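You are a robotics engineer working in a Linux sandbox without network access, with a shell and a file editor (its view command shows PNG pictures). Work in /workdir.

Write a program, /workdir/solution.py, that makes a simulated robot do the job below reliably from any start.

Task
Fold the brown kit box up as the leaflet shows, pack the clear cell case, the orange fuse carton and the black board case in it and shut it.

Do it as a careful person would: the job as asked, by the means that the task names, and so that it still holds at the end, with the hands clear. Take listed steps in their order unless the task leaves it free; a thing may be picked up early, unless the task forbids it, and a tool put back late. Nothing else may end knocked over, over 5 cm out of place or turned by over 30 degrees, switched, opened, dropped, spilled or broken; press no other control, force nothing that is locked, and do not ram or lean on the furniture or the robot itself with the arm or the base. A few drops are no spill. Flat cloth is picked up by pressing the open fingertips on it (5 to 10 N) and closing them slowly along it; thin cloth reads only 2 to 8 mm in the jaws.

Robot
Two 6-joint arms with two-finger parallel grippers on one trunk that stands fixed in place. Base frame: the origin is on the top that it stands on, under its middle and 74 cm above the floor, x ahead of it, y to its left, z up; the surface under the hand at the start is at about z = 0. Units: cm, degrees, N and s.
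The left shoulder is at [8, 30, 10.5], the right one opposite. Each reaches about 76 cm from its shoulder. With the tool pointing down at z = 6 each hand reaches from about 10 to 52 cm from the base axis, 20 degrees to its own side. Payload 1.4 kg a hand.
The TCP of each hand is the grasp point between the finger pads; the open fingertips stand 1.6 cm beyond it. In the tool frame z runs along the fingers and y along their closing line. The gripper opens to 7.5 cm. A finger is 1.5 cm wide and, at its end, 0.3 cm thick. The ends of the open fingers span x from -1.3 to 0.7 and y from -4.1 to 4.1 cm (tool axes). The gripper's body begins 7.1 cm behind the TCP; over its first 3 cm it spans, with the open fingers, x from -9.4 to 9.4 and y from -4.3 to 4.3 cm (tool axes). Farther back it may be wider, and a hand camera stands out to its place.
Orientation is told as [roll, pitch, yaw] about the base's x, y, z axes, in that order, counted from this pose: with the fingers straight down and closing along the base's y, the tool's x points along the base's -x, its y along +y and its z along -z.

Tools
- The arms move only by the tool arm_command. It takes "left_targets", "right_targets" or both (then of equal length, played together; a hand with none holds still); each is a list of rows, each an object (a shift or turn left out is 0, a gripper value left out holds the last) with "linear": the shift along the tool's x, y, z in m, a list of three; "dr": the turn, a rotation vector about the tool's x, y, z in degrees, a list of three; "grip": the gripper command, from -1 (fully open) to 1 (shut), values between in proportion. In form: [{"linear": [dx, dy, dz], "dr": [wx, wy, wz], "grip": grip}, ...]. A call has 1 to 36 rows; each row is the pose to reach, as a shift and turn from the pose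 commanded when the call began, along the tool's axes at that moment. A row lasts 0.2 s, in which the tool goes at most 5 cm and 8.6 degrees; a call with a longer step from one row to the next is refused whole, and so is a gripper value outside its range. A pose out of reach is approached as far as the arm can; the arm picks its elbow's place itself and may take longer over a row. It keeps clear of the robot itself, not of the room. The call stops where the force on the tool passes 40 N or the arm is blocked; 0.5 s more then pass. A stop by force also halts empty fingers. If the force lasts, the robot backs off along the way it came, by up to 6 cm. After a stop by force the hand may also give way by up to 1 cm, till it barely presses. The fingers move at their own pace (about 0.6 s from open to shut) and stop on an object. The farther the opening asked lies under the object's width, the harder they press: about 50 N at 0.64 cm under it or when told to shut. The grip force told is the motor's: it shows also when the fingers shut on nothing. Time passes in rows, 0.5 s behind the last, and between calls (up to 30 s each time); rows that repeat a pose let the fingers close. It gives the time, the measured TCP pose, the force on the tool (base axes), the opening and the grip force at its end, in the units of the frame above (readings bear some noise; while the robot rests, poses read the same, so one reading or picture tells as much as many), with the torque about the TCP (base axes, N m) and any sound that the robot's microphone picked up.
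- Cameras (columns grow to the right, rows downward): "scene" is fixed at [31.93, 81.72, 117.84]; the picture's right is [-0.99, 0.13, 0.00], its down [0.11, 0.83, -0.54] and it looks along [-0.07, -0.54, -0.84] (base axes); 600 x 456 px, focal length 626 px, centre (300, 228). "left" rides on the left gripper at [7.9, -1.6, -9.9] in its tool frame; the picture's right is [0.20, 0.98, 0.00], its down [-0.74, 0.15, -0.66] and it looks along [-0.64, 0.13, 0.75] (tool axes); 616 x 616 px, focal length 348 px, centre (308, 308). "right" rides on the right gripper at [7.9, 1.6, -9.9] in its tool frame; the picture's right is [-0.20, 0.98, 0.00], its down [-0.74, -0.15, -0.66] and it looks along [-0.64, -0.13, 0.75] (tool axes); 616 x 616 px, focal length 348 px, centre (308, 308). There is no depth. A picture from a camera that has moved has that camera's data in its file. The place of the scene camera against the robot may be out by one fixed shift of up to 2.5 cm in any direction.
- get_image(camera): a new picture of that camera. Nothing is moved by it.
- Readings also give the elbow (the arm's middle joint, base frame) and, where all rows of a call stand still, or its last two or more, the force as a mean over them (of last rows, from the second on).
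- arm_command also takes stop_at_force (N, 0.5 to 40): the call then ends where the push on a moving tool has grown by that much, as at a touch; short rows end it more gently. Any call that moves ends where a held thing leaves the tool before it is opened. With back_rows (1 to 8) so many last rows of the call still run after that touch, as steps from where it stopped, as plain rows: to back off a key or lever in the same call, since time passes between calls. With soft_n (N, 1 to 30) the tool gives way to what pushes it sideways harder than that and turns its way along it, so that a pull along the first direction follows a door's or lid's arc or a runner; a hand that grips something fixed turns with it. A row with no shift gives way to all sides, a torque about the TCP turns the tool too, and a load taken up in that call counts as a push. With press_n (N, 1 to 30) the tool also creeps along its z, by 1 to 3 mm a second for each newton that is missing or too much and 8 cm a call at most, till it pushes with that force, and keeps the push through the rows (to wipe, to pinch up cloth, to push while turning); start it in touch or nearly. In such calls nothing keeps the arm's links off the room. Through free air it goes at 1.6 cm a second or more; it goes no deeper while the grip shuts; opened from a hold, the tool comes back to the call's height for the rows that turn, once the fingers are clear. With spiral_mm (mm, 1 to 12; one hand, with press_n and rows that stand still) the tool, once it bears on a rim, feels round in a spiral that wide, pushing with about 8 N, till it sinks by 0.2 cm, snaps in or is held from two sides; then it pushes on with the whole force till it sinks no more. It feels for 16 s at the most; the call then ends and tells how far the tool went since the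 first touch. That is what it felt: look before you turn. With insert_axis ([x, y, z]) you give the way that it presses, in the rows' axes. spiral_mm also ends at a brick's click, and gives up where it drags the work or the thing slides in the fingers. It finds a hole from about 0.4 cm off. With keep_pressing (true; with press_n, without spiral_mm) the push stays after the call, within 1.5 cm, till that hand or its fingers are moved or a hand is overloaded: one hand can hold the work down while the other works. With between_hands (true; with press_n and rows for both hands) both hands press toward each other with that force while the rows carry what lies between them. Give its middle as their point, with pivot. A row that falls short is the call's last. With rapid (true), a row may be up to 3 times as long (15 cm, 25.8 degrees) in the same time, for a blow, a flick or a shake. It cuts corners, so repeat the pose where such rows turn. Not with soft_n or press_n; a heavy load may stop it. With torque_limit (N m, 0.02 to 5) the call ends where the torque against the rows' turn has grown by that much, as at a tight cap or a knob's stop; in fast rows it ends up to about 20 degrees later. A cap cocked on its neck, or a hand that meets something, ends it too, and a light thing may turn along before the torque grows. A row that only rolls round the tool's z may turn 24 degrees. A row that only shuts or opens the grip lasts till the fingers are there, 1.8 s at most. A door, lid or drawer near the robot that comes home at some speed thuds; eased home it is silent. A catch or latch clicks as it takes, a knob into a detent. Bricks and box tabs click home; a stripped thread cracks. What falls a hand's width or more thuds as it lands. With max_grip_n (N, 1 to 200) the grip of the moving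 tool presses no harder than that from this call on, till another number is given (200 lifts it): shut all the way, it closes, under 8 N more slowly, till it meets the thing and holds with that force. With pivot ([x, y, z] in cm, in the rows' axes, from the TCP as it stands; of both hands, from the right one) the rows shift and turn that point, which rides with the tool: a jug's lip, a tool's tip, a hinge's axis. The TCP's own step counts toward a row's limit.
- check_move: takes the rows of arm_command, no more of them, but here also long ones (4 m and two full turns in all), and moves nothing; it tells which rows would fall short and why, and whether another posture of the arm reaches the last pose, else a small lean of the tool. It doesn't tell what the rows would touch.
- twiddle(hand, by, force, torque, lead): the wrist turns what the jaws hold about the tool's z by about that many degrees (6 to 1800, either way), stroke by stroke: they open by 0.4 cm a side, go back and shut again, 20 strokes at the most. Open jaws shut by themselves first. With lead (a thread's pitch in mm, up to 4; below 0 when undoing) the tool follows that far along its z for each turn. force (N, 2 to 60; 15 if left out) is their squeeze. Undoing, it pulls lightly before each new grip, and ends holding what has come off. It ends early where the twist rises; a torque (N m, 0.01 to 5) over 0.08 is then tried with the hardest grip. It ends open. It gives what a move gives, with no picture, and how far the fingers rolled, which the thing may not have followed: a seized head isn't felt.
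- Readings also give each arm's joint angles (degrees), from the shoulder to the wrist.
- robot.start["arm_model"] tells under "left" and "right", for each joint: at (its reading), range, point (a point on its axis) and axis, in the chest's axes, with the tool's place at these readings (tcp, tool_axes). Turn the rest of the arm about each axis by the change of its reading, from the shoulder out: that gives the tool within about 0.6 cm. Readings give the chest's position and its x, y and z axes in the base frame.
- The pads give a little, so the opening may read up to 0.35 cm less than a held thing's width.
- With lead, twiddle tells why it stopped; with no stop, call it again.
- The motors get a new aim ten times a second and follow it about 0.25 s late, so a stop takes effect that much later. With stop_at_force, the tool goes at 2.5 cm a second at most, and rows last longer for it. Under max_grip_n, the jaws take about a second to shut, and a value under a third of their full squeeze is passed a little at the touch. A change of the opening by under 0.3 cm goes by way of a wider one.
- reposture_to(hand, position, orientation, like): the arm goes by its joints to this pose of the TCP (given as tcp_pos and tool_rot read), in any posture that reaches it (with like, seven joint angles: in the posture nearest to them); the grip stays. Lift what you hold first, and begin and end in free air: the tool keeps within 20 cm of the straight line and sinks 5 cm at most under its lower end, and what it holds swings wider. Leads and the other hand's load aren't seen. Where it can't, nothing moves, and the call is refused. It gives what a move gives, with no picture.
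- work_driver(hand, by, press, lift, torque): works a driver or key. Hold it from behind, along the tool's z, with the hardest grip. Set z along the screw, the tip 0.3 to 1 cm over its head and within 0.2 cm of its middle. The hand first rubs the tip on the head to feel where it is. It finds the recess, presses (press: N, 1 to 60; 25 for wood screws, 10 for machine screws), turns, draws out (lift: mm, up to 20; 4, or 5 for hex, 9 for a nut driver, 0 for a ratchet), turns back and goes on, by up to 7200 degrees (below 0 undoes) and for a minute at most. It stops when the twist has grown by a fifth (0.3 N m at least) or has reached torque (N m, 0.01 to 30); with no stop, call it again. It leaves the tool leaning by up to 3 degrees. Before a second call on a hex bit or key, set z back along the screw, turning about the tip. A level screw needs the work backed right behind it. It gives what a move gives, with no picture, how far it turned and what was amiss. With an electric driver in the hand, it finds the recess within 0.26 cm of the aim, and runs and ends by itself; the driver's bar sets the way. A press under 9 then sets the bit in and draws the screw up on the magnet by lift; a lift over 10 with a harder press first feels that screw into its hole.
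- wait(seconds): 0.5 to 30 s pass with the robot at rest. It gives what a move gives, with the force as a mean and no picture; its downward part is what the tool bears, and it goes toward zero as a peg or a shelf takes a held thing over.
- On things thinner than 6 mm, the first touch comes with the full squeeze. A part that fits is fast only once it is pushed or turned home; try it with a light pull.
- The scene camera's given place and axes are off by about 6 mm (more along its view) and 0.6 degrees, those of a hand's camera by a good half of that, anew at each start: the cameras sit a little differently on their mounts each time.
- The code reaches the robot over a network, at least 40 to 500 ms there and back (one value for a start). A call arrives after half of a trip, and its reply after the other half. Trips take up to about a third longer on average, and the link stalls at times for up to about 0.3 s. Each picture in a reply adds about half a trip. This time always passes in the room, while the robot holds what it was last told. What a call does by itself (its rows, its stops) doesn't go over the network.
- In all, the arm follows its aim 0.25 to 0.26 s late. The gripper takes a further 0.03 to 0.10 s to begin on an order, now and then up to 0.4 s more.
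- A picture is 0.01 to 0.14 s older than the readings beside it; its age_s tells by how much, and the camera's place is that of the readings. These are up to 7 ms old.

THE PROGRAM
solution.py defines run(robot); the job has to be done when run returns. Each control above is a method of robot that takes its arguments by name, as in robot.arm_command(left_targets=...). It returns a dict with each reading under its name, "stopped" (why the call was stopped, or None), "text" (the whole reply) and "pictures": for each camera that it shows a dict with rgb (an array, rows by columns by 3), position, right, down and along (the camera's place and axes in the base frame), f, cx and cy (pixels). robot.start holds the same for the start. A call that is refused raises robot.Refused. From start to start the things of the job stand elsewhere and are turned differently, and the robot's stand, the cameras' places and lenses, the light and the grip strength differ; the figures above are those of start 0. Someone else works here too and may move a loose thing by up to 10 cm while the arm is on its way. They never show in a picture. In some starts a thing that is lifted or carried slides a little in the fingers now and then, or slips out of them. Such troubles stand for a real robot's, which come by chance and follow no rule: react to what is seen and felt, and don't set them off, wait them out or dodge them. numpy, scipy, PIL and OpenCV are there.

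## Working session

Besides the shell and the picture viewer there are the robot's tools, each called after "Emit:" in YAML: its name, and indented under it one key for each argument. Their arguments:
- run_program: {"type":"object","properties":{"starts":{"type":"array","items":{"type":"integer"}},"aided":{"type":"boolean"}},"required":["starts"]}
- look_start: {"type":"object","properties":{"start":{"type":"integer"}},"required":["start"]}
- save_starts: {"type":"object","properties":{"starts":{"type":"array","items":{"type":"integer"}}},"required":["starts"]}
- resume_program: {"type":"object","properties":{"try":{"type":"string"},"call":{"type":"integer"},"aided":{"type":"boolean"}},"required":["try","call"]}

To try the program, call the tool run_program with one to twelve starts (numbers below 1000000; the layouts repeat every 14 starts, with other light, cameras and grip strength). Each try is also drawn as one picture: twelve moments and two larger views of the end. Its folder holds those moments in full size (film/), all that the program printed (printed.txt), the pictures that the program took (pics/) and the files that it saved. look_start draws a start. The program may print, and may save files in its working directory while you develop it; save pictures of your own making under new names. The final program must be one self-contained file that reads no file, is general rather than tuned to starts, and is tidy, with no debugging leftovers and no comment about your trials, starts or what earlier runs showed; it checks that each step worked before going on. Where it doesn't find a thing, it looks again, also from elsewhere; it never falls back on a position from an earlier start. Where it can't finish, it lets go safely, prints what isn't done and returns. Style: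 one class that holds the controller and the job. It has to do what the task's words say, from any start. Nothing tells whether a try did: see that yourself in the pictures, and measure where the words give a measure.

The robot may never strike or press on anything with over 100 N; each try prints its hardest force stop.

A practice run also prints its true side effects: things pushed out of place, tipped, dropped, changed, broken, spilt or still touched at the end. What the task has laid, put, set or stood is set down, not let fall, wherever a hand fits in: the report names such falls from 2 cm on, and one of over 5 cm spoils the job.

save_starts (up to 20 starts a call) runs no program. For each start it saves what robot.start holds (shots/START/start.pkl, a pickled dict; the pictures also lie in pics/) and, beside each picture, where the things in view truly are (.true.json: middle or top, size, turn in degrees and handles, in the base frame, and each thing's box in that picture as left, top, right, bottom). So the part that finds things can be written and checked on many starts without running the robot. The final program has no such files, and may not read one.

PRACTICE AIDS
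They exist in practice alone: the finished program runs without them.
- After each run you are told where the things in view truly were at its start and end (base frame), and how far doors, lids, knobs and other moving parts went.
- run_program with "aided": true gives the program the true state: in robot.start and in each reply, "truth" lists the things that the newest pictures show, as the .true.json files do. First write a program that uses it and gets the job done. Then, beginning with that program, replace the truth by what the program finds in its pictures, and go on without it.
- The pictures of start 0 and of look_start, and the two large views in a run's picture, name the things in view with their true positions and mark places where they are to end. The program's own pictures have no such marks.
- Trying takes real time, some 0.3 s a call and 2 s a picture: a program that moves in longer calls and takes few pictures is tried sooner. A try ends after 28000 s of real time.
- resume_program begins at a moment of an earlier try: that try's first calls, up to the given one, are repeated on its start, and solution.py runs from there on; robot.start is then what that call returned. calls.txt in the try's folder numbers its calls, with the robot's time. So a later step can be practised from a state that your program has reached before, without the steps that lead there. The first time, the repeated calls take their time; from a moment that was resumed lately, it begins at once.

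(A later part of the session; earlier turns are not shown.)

```bash
cd /workdir; cat src/00_head.py src/05_box.py
```

```text
"""Folds the kit box, packs the three things and shuts the lid.

Lengths are in cm, angles in degrees, forces in N. The box frame has its origin in the middle of the
box's floor, X toward the lid and Y to the left of that.
"""
from collections import namedtuple
from itertools import product

import cv2
import numpy as np
from scipy import ndimage
from scipy.optimize import least_squares
from scipy.spatial.transform import Rotation

X, Y, Z = np.eye(3)
HANDS = ('left', 'right')
SIDE = {'left': 1, 'right': -1}
OTHER = {'left': 'right', 'right': 'left'}

# ---------------------------------------------------------------- the arms
JOINTS = [0, 1, 3, 4, 5, 6]
LIMITS = np.array([[-148, -88, 2, -88, 2, -118], [173, 118, 175, 88, 178, 118]], float)
STIFFNESS = np.array([80, 80, 80, 10, 10, 10.])          # N m per radian
FRICTION = np.array([.25, .65, .4, .55, .5, .45])         # degrees that a moving joint trails its aim
SWING = np.array([1, 1, 1, .6, .6, .4])                   # how much a degree of each joint moves the hand
DOWN = np.diag([-1., 1, -1])
TIP = np.array([0, 0, 1.6])
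OPEN = 7.5
HOVER = 3.2 * Z
PARKED = np.array([0, -42, 95, 78, 90, 0.])

# Balls round the links: link number, place in the link's axes, radius.
BALLS = np.array([
    [0, 0, 0, -2, 4.5], [1, 0, 0, 0, 4.5], [1, 0, 0, 7, 3.5], [1, 0, 0, 13, 3.5], [1, 0, 0, 20, 3.8],
    [2, 0, 0, 0, 5], [2, 5, 0, 5, 4.4], [2, 11, 0, 6, 3.3], [2, 17, 0, 6, 3.3], [3, 0, 0, 0, 3.8],
    [3, 5.5, 0, -7.4, 4.6], [4, 0, 0, 0, 3.6], [5, -4.4, 0, -13, 3.6],
    [5, -1.8, 2.2, -8.4, 2.7], [5, -1.8, -2.2, -8.4, 2.7], [5, -6.8, 2.2, -8.4, 2.7], [5, -6.8, -2.2, -8.4, 2.7],
    [5, 3.8, -.9, -11.5, 1.3], [5, 8.4, -1.6, -10.4, 2.3],
    [5, -1.6, 1, -4.5, 2.3], [5, -1.6, -1, -4.5, 2.3], [5, -6, 1, -5, 2.1], [5, -6, -1, -5, 2.1],
    [5, -1.2, .3, -1.4, 1.7], [5, -1.2, -.3, -1.4, 1.7], [5, 0, .1, .8, .8], [5, 0, -.1, .8, .8]])
FEET = np.array([(6, 30 * s + y, 2.6) for s in (1, -1) for y in (-7.3, -3.6, 3.6, 7.3)])      # balls round the arms' base plates
WRIST, CAMERA, FINGERS = 9, 17, 19                        # first ball of each group

# One point of a hand's way: fingertips' middle, tool axes, opening, force to exert, and which finger exerts it.
Way = namedtuple('Way', 'tip axes width force finger', defaults=(0., np.zeros(3), 0))


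def vec(*values):
    return np.array(values, float)


def unit(v):
    return v / np.linalg.norm(v, axis=-1, keepdims=True)


def cos(degrees):
    return np.cos(np.radians(degrees))


def sin(degrees):
    return np.sin(np.radians(degrees))


def wrap(degrees):
    return (degrees + 180) % 360 - 180


def heading(degrees):
    return vec(cos(degrees), sin(degrees), 0)


def apply(R, v):
    return (R @ np.asarray(v, float)[..., None])[..., 0]


def inverse(R):
    return np.swapaxes(R, -1, -2)


def about(axis, degrees):
    """Turn about a unit axis; degrees may be an array."""
    K = np.cross(np.eye(3), axis)
    a = np.radians(np.asarray(degrees, float))[..., None, None]
    return np.eye(3) + np.sin(a) * K + (1 - np.cos(a)) * (K @ K)


def spin(rotation_vector):
    angle = np.linalg.norm(rotation_vector)
    return about(np.asarray(rotation_vector) / angle, angle) if angle > 1e-12 else np.eye(3)


def spin_of(R):
    return Rotation.from_matrix(R).as_rotvec(degrees=True)


def tool_axes(along, closing):
    """Axes of a tool whose fingers point along one line and close as nearly as may be along another."""
    z = unit(along)
    y = unit(closing - z * (closing @ z))
    return np.array([np.cross(y, z), y, z]).T


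def links(hand, q):
    """Origins and axes of the six links for joint angles q; the last is the TCP with the tool's axes."""
    side, q = SIDE[hand], np.asarray(q, float)
    R = [about(Z, -side * q[..., 0])]
    for axis, angle in ((Y, q[..., 1]), (Y, q[..., 2] - 90), (Y, q[..., 3] - 90), (X, side * (q[..., 4] - 90))):
        R.append(R[-1] @ about(axis, angle))
    R.append(R[-1] @ about(Z, side * q[..., 5]) @ DOWN)
    p = [vec(6, 30 * side, 6.4) + 0 * R[0][..., 0]]
    for k, step in ((0, (2, 0, 4.1)), (1, (0, 0, 26.4)), (2, (24.5, 0, 6)), (3, (0, 0, -7.4)), (5, (4.4, 0, 16.6))):
        p.append(p[-1] + R[k] @ vec(*step))
    return np.stack(p, -2), np.stack(R, -3)


def joint_angles(hand, tcp, axes):
    """Joint angles for a pose of the TCP, and the cm by which it lies inside the arm's reach."""
    side = SIDE[hand]
    wrist = tcp - axes @ vec(4.4, 0, 16.6) - vec(6, 30 * side, 10.5)
    azimuth = np.degrees(np.arctan2(wrist[..., 1], wrist[..., 0]))
    M = about(Z, -azimuth) @ axes @ DOWN
    pitch = np.degrees(np.arctan2(M[..., 0, 2], M[..., 2, 2]))
    sway = -np.degrees(np.arcsin(np.clip(M[..., 1, 2], -1, 1)))
    roll = np.degrees(np.arctan2(M[..., 1, 0], M[..., 1, 1]))
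    out = np.hypot(wrist[..., 0], wrist[..., 1]) - 2 + 7.4 * sin(pitch)
    up = wrist[..., 2] + 7.4 * cos(pitch)
    upper, fore = 26.4, np.hypot(24.5, 6)
    bend = np.arccos(np.clip((out ** 2 + up ** 2 - upper ** 2 - fore ** 2) / (2 * upper * fore), -1, 1))
    shoulder = np.degrees(np.arctan2(out, up) - np.arctan2(fore * np.sin(bend), upper + fore * np.cos(bend)))
    elbow = np.degrees(bend + np.arctan2(6, 24.5))
    nod = wrap(pitch + 180 - shoulder - elbow)
    q = np.stack([-side * azimuth, shoulder, elbow, nod, 90 + side * sway, side * roll], -1)
    return q, upper + fore - np.hypot(out, up)


def joint_torques(hand, p, R, point, force):
    """Torques (N m) of a force at a point of the tool about the six joints."""
    side = SIDE[hand]
    axes = np.stack([-side * R[..., 0, :, 2], R[..., 1, :, 1], R[..., 2, :, 1], R[..., 3, :, 1],
                     side * R[..., 4, :, 0], side * R[..., 4, :, 2]], -2)
    arms = point[..., None, :] - p[..., [0, 1, 2, 3, 4, 4], :]
    return np.sum(axes * np.cross(arms, np.asarray(force, float)[..., None, :]), -1) / 100


def weight_torques(hand, q):
    p, R = links(hand, q)
    total = 0
    for link, kg in enumerate((1.2, 1., .45, .4), 1):
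        middle = (p[..., link, :] + p[..., min(link + 1, 4), :]) / 2
        total = total + joint_torques(hand, p, R, middle, -9.81 * kg * Z) * (np.arange(6) <= link)
    return total + joint_torques(hand, p, R, p[..., 5, :] + R[..., 5, :, :] @ vec(-4.4, 0, -9.5), -9.81 * .7 * Z)


def balls(hand, q, width):
    """Middles of the balls that stand for an arm."""
    p, R = links(hand, q)
    link = BALLS[:, 0].astype(int)
    local = np.broadcast_to(BALLS[:, 1:4], np.shape(q)[:-1] + (len(BALLS), 3)).copy()
    local[..., CAMERA:FINGERS, 1] *= SIDE[hand]
    local[..., FINGERS:, 1] += np.sign(BALLS[FINGERS:, 2]) * np.asarray(width, float)[..., None] / 2
    return p[..., link, :] + apply(R[..., link, :, :], local)


def gaps(a, radii_a, b, radii_b):
    """Least gap between two sets of balls."""
    squares = (a ** 2).sum(-1)[..., None] + (b ** 2).sum(-1)[..., None, :] - 2 * a @ inverse(b)
    return (np.sqrt(np.maximum(squares, 0)) - radii_a[:, None] - radii_b).min((-1, -2))


def block(middle, yaw, size, slope=0.):
    """Planes of an upright block standing on the table; its -Y face may lean back by slope."""
    R = about(Z, yaw)
    normals = np.array([R @ X, -R @ X, R @ Y, R @ (-Y * cos(slope) + Z * sin(slope)), Z])
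    foot = vec(middle[0], middle[1], 0)
    points = foot + np.array([R @ X * size[0], -R @ X * size[0], R @ Y * size[1], -R @ Y * size[1], 2 * Z * size[2]]) / 2
    return normals, np.sum(normals * points, 1)


# ---------------------------------------------------------------- the box
CARD = .3
Panel = namedtuple('Panel', 'parent hinge outward outline')


def both_halves(half):
    return half + [(x, -y) for x, y in half[::-1]]


def cut_panels():
    """The blank as it lies flat: each panel with its parent, a point of its crease, the way it runs on, its outline."""
    panels = {'floor': (None, (0, 0), X, both_halves([(6.4, 9.15), (-6.4, 9.15)])),
              'front': ('floor', (-6.4, 0), -X, both_halves([(-6.4, 9.15), (-10.33, 9.15)])),
              'rim': ('front', (-10.33, 0), -X, both_halves([(-10.33, 8.87), (-11.02, 8.86)])),
              'inner': ('rim', (-11.02, 0), -X, both_halves([(-11.02, 8.86), (-14.57, 8.59), (-14.58, 6.9), (-14.87, 6.7),
                                                             (-14.87, 3.5), (-14.58, 3.3)])),
              'back': ('floor', (6.4, 0), X, both_halves([(10.3, 8.95), (6.4, 8.95)])),
              'lid': ('back', (10.3, 0), X, both_halves([(22.13, 8.7), (10.3, 8.7)])),
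              'flap': ('lid', (22.13, 0), X, both_halves([(25.15, 7.04), (22.13, 8.17)]))}
    for name, s in SIDE.items():
        def flip(points):
            return [(x, y * s) for x, y in points[::s]]
        side = name + ' side'
        panels[side] = ('floor', (0, 9.15 * s), Y * s, flip([(6.05, 9.15), (6.05, 13.03), (-6.05, 13.03), (-6.05, 9.15)]))
        panels[name + ' front ear'] = (side, (-6.05, 11 * s), -X, flip(
            [(-6.05, 9.45), (-6.05, 12.83), (-8.96, 12.83), (-11, 11.82), (-11, 9.45)]))
        panels[name + ' back ear'] = (side, (6.05, 11 * s), X, flip(
            [(10.8, 9.45), (10.8, 11.81), (8.76, 12.82), (6.05, 12.82), (6.05, 9.45)]))
        panels[name + ' wing'] = ('lid', (17.3, 8.7 * s), Y * s, flip(
            [(21.44, 8.7), (20.27, 11.76), (14.37, 11.76), (12.78, 10.96), (11.44, 9.92), (10.84, 8.7)]))
    return {name: Panel(parent, vec(*hinge, CARD / 2), outward, np.array([(x, y, CARD / 2) for x, y in outline]))
            for name, (parent, hinge, outward, outline) in panels.items()}


PANELS = cut_panels()


def frame_of(pose):
    """Axes and origin of something that lies on the table at (x, y, yaw)."""
    return about(Z, pose[2]), vec(pose[0], pose[1], 0)


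def panel_frames(pose, folds):
    """For each panel, the turn and shift that take it from the flat blank to its place."""
    frames = {'floor': frame_of(pose)}
    for name, panel in PANELS.items():
        if panel.parent:
            R, t = frames[panel.parent]
            fold = about(np.cross(panel.outward, Z), folds.get(name, 0.))
            frames[name] = R @ fold, t + R @ (panel.hinge - fold @ panel.hinge)
    return frames


def spread(outline, step):
    """Points along a flat outline and over its inside."""
    points = [a + (b - a) * k for a, b in zip(outline, np.roll(outline, -1, 0))
              for k in np.arange(0, 1, 1 / np.ceil(np.linalg.norm(b - a) / step))]
    low, high = outline.min(0), outline.max(0)
    contour = outline[:, :2].astype(np.float32)
    points += [vec(x, y, low[2]) for x in np.arange(low[0] + step, high[0], step)
               for y in np.arange(low[1] + step, high[1], step) if cv2.pointPolygonTest(contour, (x, y), True) > step / 3]
    return np.array(points)


PANEL_POINTS = {name: spread(panel.outline, 1.8) for name, panel in PANELS.items()}


def box_points(pose, folds, without=()):
    return np.vstack([PANEL_POINTS[name] @ R.T + t for name, (R, t) in panel_frames(pose, folds).items()
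                      if name not in without])


def placed(ways, pose):
    """Ways given in the box frame, in the robot's frame."""
    R, t = frame_of(pose)
    return [w._replace(tip=R @ w.tip + t, axes=R @ w.axes, force=R @ w.force) for w in ways]


def stacked(ways):
    """The fields of a list of ways as arrays."""
    return Way(*(np.array(field, float) for field in zip(*ways)))


def between(start, ways, step, turn=6., newtons=3.):
    """The ways with as many points between them as keep each row within a step, a turn and a change of force."""
    rows = []
    for end in ways:
        rotation = spin_of(inverse(start.axes) @ end.axes)
        count = max(np.linalg.norm(end.tip - start.tip) / step, np.linalg.norm(rotation) / turn,
                    np.linalg.norm(end.force - start.force) / newtons, abs(end.width - start.width) / 1.5)
        count = max(1, int(np.ceil(count - 1e-6)))
        for k in np.arange(1, count + 1) / count:
            rows.append(Way(start.tip + (end.tip - start.tip) * k, start.axes @ spin(rotation * k),
                            start.width + (end.width - start.width) * k,
                            start.force + (end.force - start.force) * k, end.finger))
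        start = end
    return rows


def pad(point, push, finger, tilt=4., width=OPEN, force=np.zeros(3), lean=0.):
    """The pose that has the end of one finger's inner face at a point, facing the way of the push."""
    across = push * cos(tilt) + Z * sin(tilt)
    axes = about(across, lean) @ tool_axes(push * sin(tilt) - Z * cos(tilt), -finger * across)
    return Way(point + across * width / 2, axes, width, force, finger)


def leaning(azimuth, lean, roll):
    """Axes of a tool whose wrist stands off toward an azimuth, rolled about its fingers."""
    return about(Z, azimuth) @ about(Y, lean) @ about(Z, roll) @ DOWN


def arc(hinge, push, angle, radius):
    """A point of a panel that has been raised by an angle from lying flat against the push."""
    return hinge + (Z * sin(angle) - push * cos(angle)) * radius


def normal(push, angle):
    """The way in which such a panel moves on."""
    return push * sin(angle) + Z * cos(angle)


def prise_ways(hinge, push, length, squeeze, finger, angle=25):
    """Raises a flat panel a little, by the friction of a finger that is pushed hard against its edge."""
    def at(angle, radius, height, force=0 * Z):
        return pad(arc(hinge, push, angle, radius) + Z * height, push, finger, 7, 4.5, force)

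    lift = [at(a, length, -.12, -squeeze * arc(0, push, a, 1) + (1.2 + min(4.5, .3 * a)) * normal(push, a))
            for a in np.linspace(5, angle, 5)]
    return {'down': [at(0, length + 1.4, 3), at(0, length + 1.1, .5), at(0, length + .9, -.15, -6 * Z)],
            'bite': [at(0, length, -.15, squeeze * push - 6 * Z)],
            'lift': [at(0, length, -.15, squeeze * push)] + lift,
            'let go': [at(angle, length, -.1), at(angle, length + 1.4, -.1)]}


def crease_ways(hinge, push, length, angle, finger, rest):
    """Sweeps a panel that stands a little off the table over to an angle, and follows it back to its rest."""
    def at(a, force=0 * Z, clear=0.):
        point = arc(hinge, push, a, length - 1) - .15 * normal(push, a)
        if a < 88:
            point = arc(hinge, push, a, length) - Z - .15 * push
        return pad(point - clear * push, push, finger, 10, 4.5, force)

    sweep = [at(45, 9 * push + Z)] + [at(a, 4.5 * normal(push, a) + 1.5 * push) for a in (*np.arange(60, angle - 5, 15), angle)]
    back = [at(a, clear=.4) for a in (*np.arange(angle - 20, rest, -20), rest - 15)]
    return {'sweep': sweep, 'back': back + [back[-1]._replace(tip=back[-1].tip + 5 * Z)]}


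def finger_end(depth):
    """Corners of the shut fingers' last cm, from the tip, in the tool's axes."""
    return np.array([(x, s * (.25 + .17 * d), -d) for d in (0, depth) for x in (.7, -.4 - .9 * d) for s in (1, -1)])


def ear_ways(side, end, lean, leaning_to, heel):
    """Leads an ear round its upright crease with the shut fingertips, whose sloping heel must trail all the way.

    Directions are told as the ear's angle at which its outer face looks that way; heel is a first and a last one.
    """
    def outside(a):
        return side * Y * cos(a) + end * X * sin(a)

    def at(a, clear=0., newtons=0., above=0.):
        height = np.interp(a, (0, 70), (1., 2.2))
        upright = tool_axes(-Z, np.cross(Z, outside(np.interp(a, (0, 150), heel))))
        axes = about(np.cross(Z, outside(leaning_to)), lean) @ upright
        reach = (-finger_end(3.3 - height) @ axes.T @ outside(a)).max()
        tip = vec(6.05 * end, 9.45 * side, height + above) + 3.4 * outside(a + 90)
        return Way(tip + (.15 + clear + reach) * outside(a), axes, 0., -newtons * outside(a))

    return {'down': [at(0, 1.6, above=4), at(0, 1.6)],
            'sweep': [at(a, newtons=1.2) for a in (15, 35, 55, 75, 95, 115, 135, 150)],
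            'back': [at(a, .3) for a in (125, 100, 75)] + [at(75, .3, above=3)]}


def side_grip(side, x, closing, lean):
    """The jaws round a standing side."""
    return Way(vec(x, 9.4 * side, 1.3), about(Y, lean) @ tool_axes(-Z, closing * Y), 3.5)


def tipped(end, angle):
    """Turn and shift that tip the box over the crease of its front (-1) or back (1) wall."""
    R, hinge = about(Y, end * angle), vec(6.4 * end, 0, .15)
    return R, hinge - R @ hinge


def chain_ways(hinge, push, reach, finger, angle):
    """Stands up a row of panels whose end is a little off the table."""
    def at(a, overlap, tilt):
        tip = arc(hinge, push, a, reach) - overlap * Z if a < 70 else arc(hinge, push, a, reach - overlap)
        return pad(tip - .15 * push, push, finger, tilt, 4.5, 26 / reach * unit(push + normal(push, a)))

    return {'under': [pad(arc(hinge, push, 0, reach + 1) + h * Z, push, finger, 20, 4.5) for h in (3.5, .15)],
            'raise': [at(14, 1.6, 20), at(32, 2, 20), at(50, 2.2, 20), at(70, 2.1, 12), at(angle, 2.1, 0)]}


def roll_ways(y, finger):
    """Starts the rim's first crease, rolls the inner wall over the ears and draws it home."""
    upright, foot = pad(0, X, finger, 0).axes, vec(-6.4, y, .15)

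    def pinching(front, newtons=0., width=0.):
        return Way(arc(foot, X, front, 3.93) + .25 * Z, upright, width, -newtons * normal(X, front))

    def pressing(x, z, width=4., force=0 * Z):
        return Way(vec(x - width / 2, y, z), upright, width, force, -finger)

    def rolling(front, bend, radius, newtons):
        x, _, z = arc(foot, X, front, 3.93) + arc(0, X, front + bend, radius) - .4 * normal(X, front + bend)
        return pressing(x, z, 4., newtons * normal(X, front + bend - 15))

    return {'pinch': [pinching(90, width=2.)] + [pinching(90)] * 2,
            'bend': [pinching(a, n) for a, n in ((70, 0), (50, 3), (28, 6))],
            'behind': [pinching(50), pinching(50, width=4.)] + [pressing(x, z) for x, z in ((-7, 8.6), (-12.5, 8.6), (-12.2, 5))],
            'roll': [rolling(50, 38, 2.4, 2), rolling(70, 42, 2.7, 3), rolling(88, 46, 3, 3.5), rolling(90, 62, 3.2, 4.5)],
            'tuck': [pressing(-3.3, 4.2, 4.2, vec(-.5, 0, -6)), pressing(-3.4, 3.4, 4.1, vec(-4, 0, -12)),
                     pressing(-3.7, 2.7, 3.6, vec(-7, 0, -15)), pressing(-4.3, 2., 2.7, vec(-5, 0, -10))],
            'clinch': [pressing(-6.55 + w, z, w, -n * Z) for w, z, n in ((1.6, 1.5, 5), (1.2, 1.3, 7), (.9, 1.1, 10), (.8, .8, 12))],
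            'off': [pressing(-4.8, z, 2.5) for z in (1.2, 7)]}


def shut_ways(y, finger):
    """Swings the lid over and presses it down."""
    def at(angle, radius, tilt, newtons):
        tip = arc(vec(6.4, y, 4.1), -X, angle, radius) - .3 * normal(-X, angle)
        return pad(tip, -X, finger, tilt, 0., newtons * normal(-X, angle))

    behind = pad(arc(vec(6.4, y, .15), -X, 38, 12), -X, finger, 60, 0.)
    return {'swing': [behind, at(55, 8.5, 55, 1), at(80, 8, 50, 2), at(110, 8, 45, 2), at(135, 8, 35, 2), at(160, 8, 30, 3)],
            'press': [at(180, 8, 25, 12)]}


def holds(points, newtons, pull=0 * Z):
    """Ways in which the shut fingertips can press on some points of the card."""
    return [Way(vec(*point, CARD), leaning(azimuth, lean, roll), 0., pull - newtons * Z)
            for point in points for lean in (12, 25, 38) for azimuth in range(0, 360, 30) for roll in range(0, 360, 45)]


class Trouble(Exception):
    """A step cannot be done."""


# ---------------------------------------------------------------- the things to pack
Item = namedtuple('Item', 'size slot')                    # length, width, height; its Y in the box
ITEMS = {'clear cell case': Item(vec(7.4, 4.4, 2.3), 5.),
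         'orange fuse carton': Item(vec(7.2, 3.2, 2.8), 0.),
         'black board case': Item(vec(7.7, 4.5, 2.2), -5.)}


def item_points(name, pose):
    """Points on the top of a thing that lies at (x, y, yaw)."""
    R, t = frame_of(pose)
    return np.array([(x, y, 1) for x in (-.5, -.17, .17, .5) for y in (-.5, 0, .5)]) * ITEMS[name].size @ R.T + t


def glide(corners, pivot, step=1.5, turn=5.):
    """Poses (x, y, yaw) along straight legs, turning about a point that lies on the thing's X axis."""
    corners = np.array([(*(vec(x, y, 0) + pivot * heading(yaw))[:2], yaw) for x, y, yaw in corners])
    poses = np.vstack([corners[:1]] + [
        np.linspace(a, b, 2 + int(max(np.linalg.norm((b - a)[:2]) / step, abs(b - a)[2] / turn)))[1:]
        for a, b in zip(corners, corners[1:])])
    return poses - pivot * np.c_[cos(poses[:, 2]), sin(poses[:, 2]), 0 * poses[:, 2]]


def riding(way, poses):
    """A way that is fixed to a thing, at each of the thing's poses."""
    R, count = about(Z, poses[:, 2]), len(poses)
    return Way(R @ way.tip + poses * vec(1, 1, 0), R @ way.axes, np.full(count, way.width),
               np.tile(way.force, (count, 1)), np.zeros(count))
```

```bash
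cd /workdir; cat src/10_motion.py src/20_plans.py
```

```text
class BoxPacker:
    """Moves the two arms, looks through the cameras and does the job."""

    def __init__(self, robot):
        self.robot = robot
        self.readings = robot.start
        self.errors = {hand: np.zeros(24) for hand in HANDS}
        self.sent = {hand: self.read_angles(hand) for hand in HANDS}
        self.wanted = dict(self.sent)
        self.trailing = {hand: np.zeros(6) for hand in HANDS}
        self.aim = {hand: self.here(hand) for hand in HANDS}
        self.random = np.random.default_rng(0)
        self.blocks = []
        self.pose = None
        self.folds = {}
        self.items = {}

    # ------------------------------------------------------------ where the hands are
    def read_angles(self, hand):
        """The joint angles, taken from the finer readings of the TCP."""
        axes = Rotation.from_euler('xyz', self.readings[hand + '_tool_rot'], degrees=True).as_matrix() @ DOWN
        return joint_angles(hand, vec(*self.readings[hand + '_tcp_pos']), axes)[0]

    def tool(self, hand, q, errors=None):
        """True place of the TCP and true tool axes at joint readings q."""
        e = self.errors[hand] if errors is None else errors
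        p, R = links(hand, q + e[:6] + e[6:12] * weight_torques(hand, q))
        stand, foot = spin(e[12:15]), vec(6, 30 * SIDE[hand], 6.4)
        return (p[..., 5, :] - foot) @ stand.T + foot + e[15:18], stand @ R[..., 5, :, :] @ spin(e[18:21])

    def angles(self, hand, tip, axes):
        """Joint readings at which the fingertips truly have this pose, and how far that is within reach."""
        e = self.errors[hand]
        stand, foot = spin(e[12:15]), vec(6, 30 * SIDE[hand], 6.4)
        q, reach = joint_angles(hand, (tip - axes @ TIP - foot - e[15:18]) @ stand + foot,
                                stand.T @ axes @ spin(-e[18:21]))
        return q - e[:6] - e[6:12] * weight_torques(hand, q - e[:6]), reach

    def way_at(self, hand, q, width):
        tcp, axes = self.tool(hand, q)
        return Way(tcp + axes @ TIP, axes, width)

    def here(self, hand):
        return self.way_at(hand, self.read_angles(hand), min(self.readings[hand + '_gripper_width'], OPEN))

    def strain(self, hand, q, rows):
        """Degrees by which the soft joints must be led past q to exert the rows' forces."""
        p, R = links(hand, q)
        contact = TIP + (rows.finger * rows.width / 2)[..., None] * Y
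        point = p[..., 5, :] + apply(R[..., 5, :, :], contact)
        return np.degrees(joint_torques(hand, p, R, point, rows.force) / STIFFNESS)

    # ------------------------------------------------------------ room to move
    def room(self, hand, q, width, points=None):
        """Least gap of an arm to the table, the trunk, its own base, the fixed things and some points."""
        middle, radius = balls(hand, q, width), BALLS[:, 4]
        body, own = self.body_room(hand, middle), slice(WRIST, -4)
        gap = np.minimum(body, (middle[..., own, 2] - radius[own]).min(-1))
        for normals, offsets in self.blocks:
            gap = np.minimum(gap, ((middle[..., 4:, :] @ normals.T - offsets).max(-1) - radius[4:]).min(-1))
        if points is not None and len(points):
            gap = np.minimum(gap, gaps(middle[..., WRIST:, :], radius[WRIST:], points, np.zeros(len(points))))
        return gap

    @staticmethod
    def body_room(hand, middle):
        radius, height = BALLS[:, 4], middle[..., 2]
        trunk = np.hypot(middle[..., 0] - .3 + .28 * np.maximum(height - 11, 0), middle[..., 1]) - radius
        base = np.minimum(gaps(middle[..., WRIST + 1:, :], radius[WRIST + 1:], middle[..., :5, :], radius[:5]),
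                          gaps(middle[..., WRIST + 1:, :], radius[WRIST + 1:], FEET, np.full(len(FEET), 4.3)))
        return np.minimum((trunk - np.interp(height, (4.5, 12.5), (6, 2.5))).min(-1), base - .5)

    def rate(self, hand, rows, points=None):
        """How much room (cm) the rows leave, and the arm's balls at them, both as it stands and as it is led."""
        q, reach = self.angles(hand, rows.tip, rows.axes)
        led = q + self.strain(hand, q, rows)
        true = q + self.errors[hand][:6]
        margin = np.minimum(np.minimum(led, q) - LIMITS[0], LIMITS[1] - np.maximum(led, q)).min(-1) / 3
        stiff = (np.minimum(q[..., 2], led[..., 2]) - 25) / 3
        led_balls = balls(hand, led, rows.width)
        room = np.min([margin, stiff, reach * 5, self.room(hand, true, rows.width, points),
                       self.body_room(hand, led_balls)], 0)
        return room, np.stack([balls(hand, true, rows.width), led_balls])

    def other_arm(self, hand):
        other = OTHER[hand]
        width = self.aim[other].width
        return np.vstack([balls(other, self.wanted[other], width), balls(other, self.sent[other], width)])

    # ------------------------------------------------------------ moving
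    def send(self, paths, **options):
        """Plays lists of (joint angles, opening) for one or both hands; tells whether all rows ran."""
        poses = {}
        for hand, (q, width) in paths.items():
            q, width = np.vstack([self.sent[hand], np.clip(q, LIMITS[0] + .7, LIMITS[1] - .7)]), np.r_[width[0], width]
            p, R = links(hand, q)
            steps = np.linalg.norm(np.diff(p[:, 5], axis=0), axis=1) / 4.2
            turns = np.linalg.norm(spin_of(inverse(R[:-1, 5]) @ R[1:, 5]), axis=1) / 7.5
            counts = np.ceil(np.maximum(np.maximum(steps, turns), .1)).astype(int)
            at = np.concatenate([k + np.arange(1, n + 1) / n for k, n in enumerate(counts)])
            poses[hand] = np.array([np.interp(at, np.arange(len(q)), column) for column in (*q.T, width)]).T
        length = max(map(len, poses.values()))
        for first in range(0, length, 36):
            targets, last = {}, {}
            for hand, rows in poses.items():
                rows = rows[np.minimum(np.arange(first, min(first + 36, length)), len(rows) - 1)]
                p0, R0 = (x[5] for x in links(hand, self.sent[hand]))
                p, R = (x[:, 5] for x in links(hand, rows[:, :6]))
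                grips = np.clip(1 - 2 * rows[:, 6] / OPEN, -1, 1)
                targets[hand + '_targets'] = [{'linear': list(map(float, shift)), 'dr': list(map(float, turn)), 'grip': float(grip)}
                                              for shift, turn, grip in zip((p - p0) @ R0 / 100, spin_of(R0.T @ R), grips)]
                last[hand] = rows[-1, :6]
            self.readings = self.robot.arm_command(**targets, **options)
            if self.readings['stopped'] or 'out of reach' in self.readings['text']:
                for hand in poses:
                    self.sent[hand] = self.wanted[hand] = self.read_angles(hand)
                    self.aim[hand] = self.here(hand)
                return False
            self.sent.update(last)
        return True

    def lead(self, hand, q):
        """The joint aims that bring the joints to q against their friction."""
        aims = []
        for row in q:
            self.trailing[hand] = np.clip(self.trailing[hand] + (row - self.wanted[hand]) / .15, -1, 1)
            self.wanted[hand] = row
            aims.append(row + self.trailing[hand] * FRICTION)
        return np.array(aims)

    def move(self, ways, step=2., **options):
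        """Takes the fingertips of one or both hands along ways in the robot's frame."""
        paths = {}
        for hand, list_ in ways.items():
            rows = between(self.aim[hand], list_, step)
            self.aim[hand], rows = rows[-1], stacked(rows)
            q = self.angles(hand, rows.tip, rows.axes)[0]
            paths[hand] = self.lead(hand, q) + self.strain(hand, q, rows), rows.width
        return self.send(paths, **options)

    def work(self, ways, step=2., **options):
        """The same for ways in the box frame."""
        return self.move({hand: placed(list_, self.pose) for hand, list_ in ways.items()}, step, **options)

    def rise(self, hand, height, width=None):
        """Eases off and takes the fingertips straight up."""
        now = self.aim[hand]._replace(force=0 * Z)
        up = now._replace(tip=vec(now.tip[0], now.tip[1], max(height, now.tip[2])))
        return self.move({hand: [now, up] + ([] if width is None else [up._replace(width=width)])})

    def pause(self, seconds):
        self.readings = self.robot.wait(seconds=seconds)

    def obstacles(self, but=None):
        """Points on the standing parts of the box and on the things to pack."""
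        points = [item_points(name, pose) for name, pose in self.items.items() if name != but]
        if self.pose is not None and but != 'box':
            points.append(box_points(self.pose, self.folds))
        points = np.vstack([np.zeros((0, 3))] + points)
        return points[points[:, 2] > .8]

    def route(self, hand, goal, width):
        """Joint angles that lead to the goal through free air, or None."""
        other, points, start = self.other_arm(hand), self.obstacles(), self.wanted[hand]

        def free_room(q):
            true = q + self.errors[hand][:6]
            middle = balls(hand, true, width)
            return np.min([self.room(hand, true, width, points), middle[:, -2:, 2].min(1) - 2,
                           gaps(middle, BALLS[:, 4], other, np.tile(BALLS[:, 4], 2)) - 1], 0)

        def line(a, b):
            return np.linspace(a, b, int(np.abs((b - a) * SWING).max() / 2.5) + 2)[1:]

        def free_part(q):
            near = np.min([ends[k] - .3 + np.abs((q - end) * SWING).max(1) / 15 for k, end in enumerate((start, goal))], 0)
            return np.argmin(np.r_[free_room(q) > np.minimum(1.5, near), False])

        def grow(tree, toward):
            nearest = min(tree, key=lambda branch: np.abs((branch[-1] - toward) * SWING).sum())
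            q = line(nearest[-1], toward)
            count = free_part(q)
            count = count if count == len(q) else count - 2
            if count > 0:
                tree.append(nearest + [q[count - 1]])
            return count == len(q)

        if (goal < LIMITS[0]).any() or (goal > LIMITS[1]).any():
            return None
        ends, trees = free_room(np.array([start, goal])), ([[start]], [[goal]])
        met = grow(trees[0], goal)
        for attempt in range(1500):
            if met:
                break
            first, second = trees[attempt % 2], trees[1 - attempt % 2]
            toward = first[self.random.integers(len(first))][-1] + self.random.normal(size=6) * 12 / SWING - vec(0, 8, 0, 0, 0, 0)
            grow(first, np.clip(toward, LIMITS[0] + vec(5, 35, 25, 5, 20, 3), LIMITS[1] - vec(5, 5, 15, 3, 20, 3)))
            met = grow(second, first[-1][-1])
        if not met:
            return None
        corners, path = trees[0][-1] + trees[1][-1][::-1], [start]
        while len(corners) > 1:
            reach = next((k for k in range(len(corners) - 1, 1, -1)
                          if free_part(line(corners[0], corners[k])) == len(line(corners[0], corners[k]))), 1)
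            path.extend(line(corners[0], corners[reach]))
            corners = corners[reach:]
        return np.array(path[1:])

    def travel(self, hand, way):
        """Takes a hand to a pose in the robot's frame by any free route."""
        goal = self.angles(hand, way.tip, way.axes)[0]
        q = self.route(hand, goal, max(way.width, self.aim[hand].width))
        if q is None:
            raise Trouble(f'the {hand} arm has no free way')
        self.aim[hand] = way._replace(force=0 * Z)
        if not self.send({hand: (self.lead(hand, q[::-2][::-1]), np.full(len(q[::2]), way.width))}):
            raise Trouble(f'the {hand} arm was stopped on its way')

    def settle(self, hand):
        """Gives the arm its place anew in so many words, for all other moves only count from the last."""
        q = self.wanted[hand] + np.where(self.wanted[hand] > LIMITS.mean(0), -2, 2)
        p, R = links(hand, q)
        angles = Rotation.from_matrix(R[5] @ DOWN).as_euler('xyz', degrees=True)
        self.readings = self.robot.reposture_to(hand=hand, position=p[5].tolist(), orientation=angles.tolist(),
                                                like=np.insert(q, 2, 0).tolist())
        self.sent[hand] = self.wanted[hand] = q
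        self.aim[hand] = self.way_at(hand, q, self.aim[hand].width)

    def park(self, hand, needed=None):
        """Folds an arm up over its base, turned away from the places that are needed, unless it is clear of them."""
        def gap(q):
            return gaps(balls(hand, q, OPEN)[2:], BALLS[2:, 4], needed, np.full(len(needed), 4.))

        q = PARKED
        if needed is not None:
            if gap(self.wanted[hand]) > 3 and self.aim[hand].tip[2] > 3:
                return
            q = max((PARKED + vec(turn, 0, 0, 0, 0, 0) for turn in (0, -30, 30, -60, -90)),
                    key=lambda q: min(gap(q), self.room(hand, q, OPEN), 3))
        self.travel(hand, self.way_at(hand, q, self.aim[hand].width))

    # ------------------------------------------------------------ choosing hands and postures
    def best_plan(self, pose, options, folds, enough=2.):
        """Of (stages, ways to hold the box) options, the one with most room: room, hand, stages, hold."""
        points = box_points(pose, folds)
        points = points[points[:, 2] > 1.5]
        rated = []
        for stages, hold in options:
            ways = [way for stage in stages.values() for way in stage]
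            rows = stacked(placed(ways, pose))
            for hand in HANDS:
                room, arm = self.rate(hand, rows)
                rated.append((min(room.min(), enough + room.min() / 50) - 3 * (1 + rows.axes[0, 2, 2]), hand, stages, hold, arm))
        best, known = (-9., None, None, None), {}
        for room, hand, stages, hold, arm in sorted(rated, key=lambda r: -r[0])[:12]:
            if room <= best[0] + .05 or room < -1:
                break
            if hold is None:
                return room, hand, stages, None
            if (id(hold), hand) not in known:
                R, t = frame_of(pose)
                rows = hold._replace(tip=hold.tip @ R.T + t, axes=R @ hold.axes, force=hold.force @ R.T)
                held, holder = self.rate(OTHER[hand], rows)
                held = np.minimum(held, self.rate(OTHER[hand], rows._replace(tip=rows.tip + HOVER, force=0 * rows.force))[0])
                usable = np.flatnonzero(held > -1)
                if len(points) and len(usable):
                    held[usable] = np.minimum(held[usable], gaps(holder[0, usable, WRIST:], BALLS[WRIST:, 4],
                                                                 points, np.full(len(points), -.4)))
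                known[id(hold), hand] = held, holder
            held, holder = known[id(hold), hand]
            usable = np.flatnonzero(held > max(best[0], -1))
            if len(usable):
                radii = np.tile(BALLS[:, 4], arm.shape[1])
                apart = np.min([gaps(holder[k, usable], BALLS[:, 4], arm[k].reshape(-1, 3), radii) for k in (0, 1)], 0)
                scores = np.minimum(np.minimum(held[usable], apart - .5), room) - 1.5 * (1 + hold.axes[usable, 2, 2])
                if scores.max() > best[0]:
                    best = scores.max(), hand, stages, Way(*(field[usable[scores.argmax()]] for field in hold))
        return best

    @staticmethod
    def options(step):
        """The ways in which a step may be done, each with the ways of holding the box meanwhile."""
        side = SIDE.get(step.split()[0])
        found = []
        if step.endswith(('side', 'wing')):
            wing = step.endswith('wing')
            length, squeeze, angle = (3.06, 18, 155) if wing else (3.88, 15, 133)
            for x in (16, 18.5) if wing else (-3, 0, 3):
                hinge, push = vec(x, PANELS[step].hinge[1], .15), -side * Y
                hold = stacked(holds([(x + d, -5.5 * side) for d in (-2, 2)] + [(x, -3 * side), (x, -7 * side)], 27, -5 * push))
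                found += [({**prise_ways(hinge, push, length, squeeze, f), **crease_ways(hinge, push, length, angle, f, 80)}, hold)
                          for f in (1, -1)]
        elif step.endswith('ear'):
            end = -1 if 'front' in step else 1
            hold = stacked(holds([(-end * 2, -side * 4), (-end * 2, side * 3), (-9, 0), (13, 4), (13, -4), (19, 0)], 12))
            found = [(ear_ways(side, end, lean, toward, heel), hold)
                     for lean, toward in ((3, 30), (12, -30), (12, 30), (12, 90), (20, -20), (20, 30), (20, 80))
                     for heel in ((70, 85), (40, 85), (0, 85), (-45, 90), (70, 130))]
        elif step == 'front':
            hold = stacked(holds([(2, -3), (2, 3), (3.5, 0)], 20, -2 * X))
            found = [({**chain_ways(vec(-6.4, .6 * f, .15), X, 8.15, f, 90), **roll_ways(.6 * f, f)}, hold) for f in (1, -1)]
        elif step == 'back':
            hold = stacked(holds([(-1.5, -3), (-1.5, 3), (2, 0)], 14, 2 * X))
            found = [(chain_ways(vec(6.4, y, .15), -X, 18.6, f, 95), hold) for f in (1, -1) for y in (-3, 0, 3)]
        elif step == 'flap':
            hold = stacked(holds([(13, -4), (13, 0), (13, 4)], 27, 5 * X))
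            found = [({**prise_ways(vec(22.13, y, .15), -X, 3.02, 22, f), **crease_ways(vec(22.13, y, .15), -X, 3.02, 135, f, 80)}, hold)
                     for f in (1, -1) for y in (-4, 0, 4)]
        elif step == 'shut':
            hold = stacked([Way(vec(-5.9, y, 4.25), leaning(180 + swing, lean, roll), 0., -10 * Z)
                            for y in (-4, 0, 4) for swing in (-30, -15, 0, 15, 30) for lean in (35, 45) for roll in (-90, 90)])
            found = [(shut_ways(y, f), hold) for f in (1, -1) for y in (-4, 0, 4)]
        return found


    def tip_plan(self, pose, folds, end, angle):
        """Room, hand, ways and the places swept for tipping the box by a side, so that the table bends a crease."""
        R, t = frame_of(pose)
        card = box_points((0, 0, 0), folds)
        raised, angles = card[card[:, 0] * end < 6.4], np.linspace(0, angle, 6)
        swept = [(raised @ T.T + shift) @ R.T + t for T, shift in (tipped(end, a) for a in angles)]
        best = (-9., None, None, None)
        for side, closing, lean in product((1, -1), (1, -1), (0, 12, 24, 36)):
            grip = side_grip(side, 0, closing, -end * lean)
            grip = side_grip(side, end * (4.7 - (finger_end(2.4) @ grip.axes[0] * end).max()), closing, -end * lean)
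            held = [Way(T @ grip.tip + shift, T @ grip.axes, 0., -3 * Z * (a > 0)) for a in angles for T, shift in [tipped(end, a)]]
            stages = {'down': [grip._replace(tip=grip.tip + 4.5 * Z), grip], 'tip': held}
            for hand in HANDS:
                room, arm = self.rate(hand, stacked(placed(stages['down'] + held, pose)))
                if room.min() > best[0]:
                    room = min(room.min(), *(gaps(middle[1:FINGERS], BALLS[1:FINGERS, 4], points, np.zeros(len(points)))
                                             for middle, points in zip(arm[0, 3:], swept[1:])))
                    score = min(room, 2) - .15 * (4.7 - end * grip.tip[0])
                    if score > best[0]:
                        best = score, hand, stages, np.vstack(swept + list(arm[0]))
        return best
```

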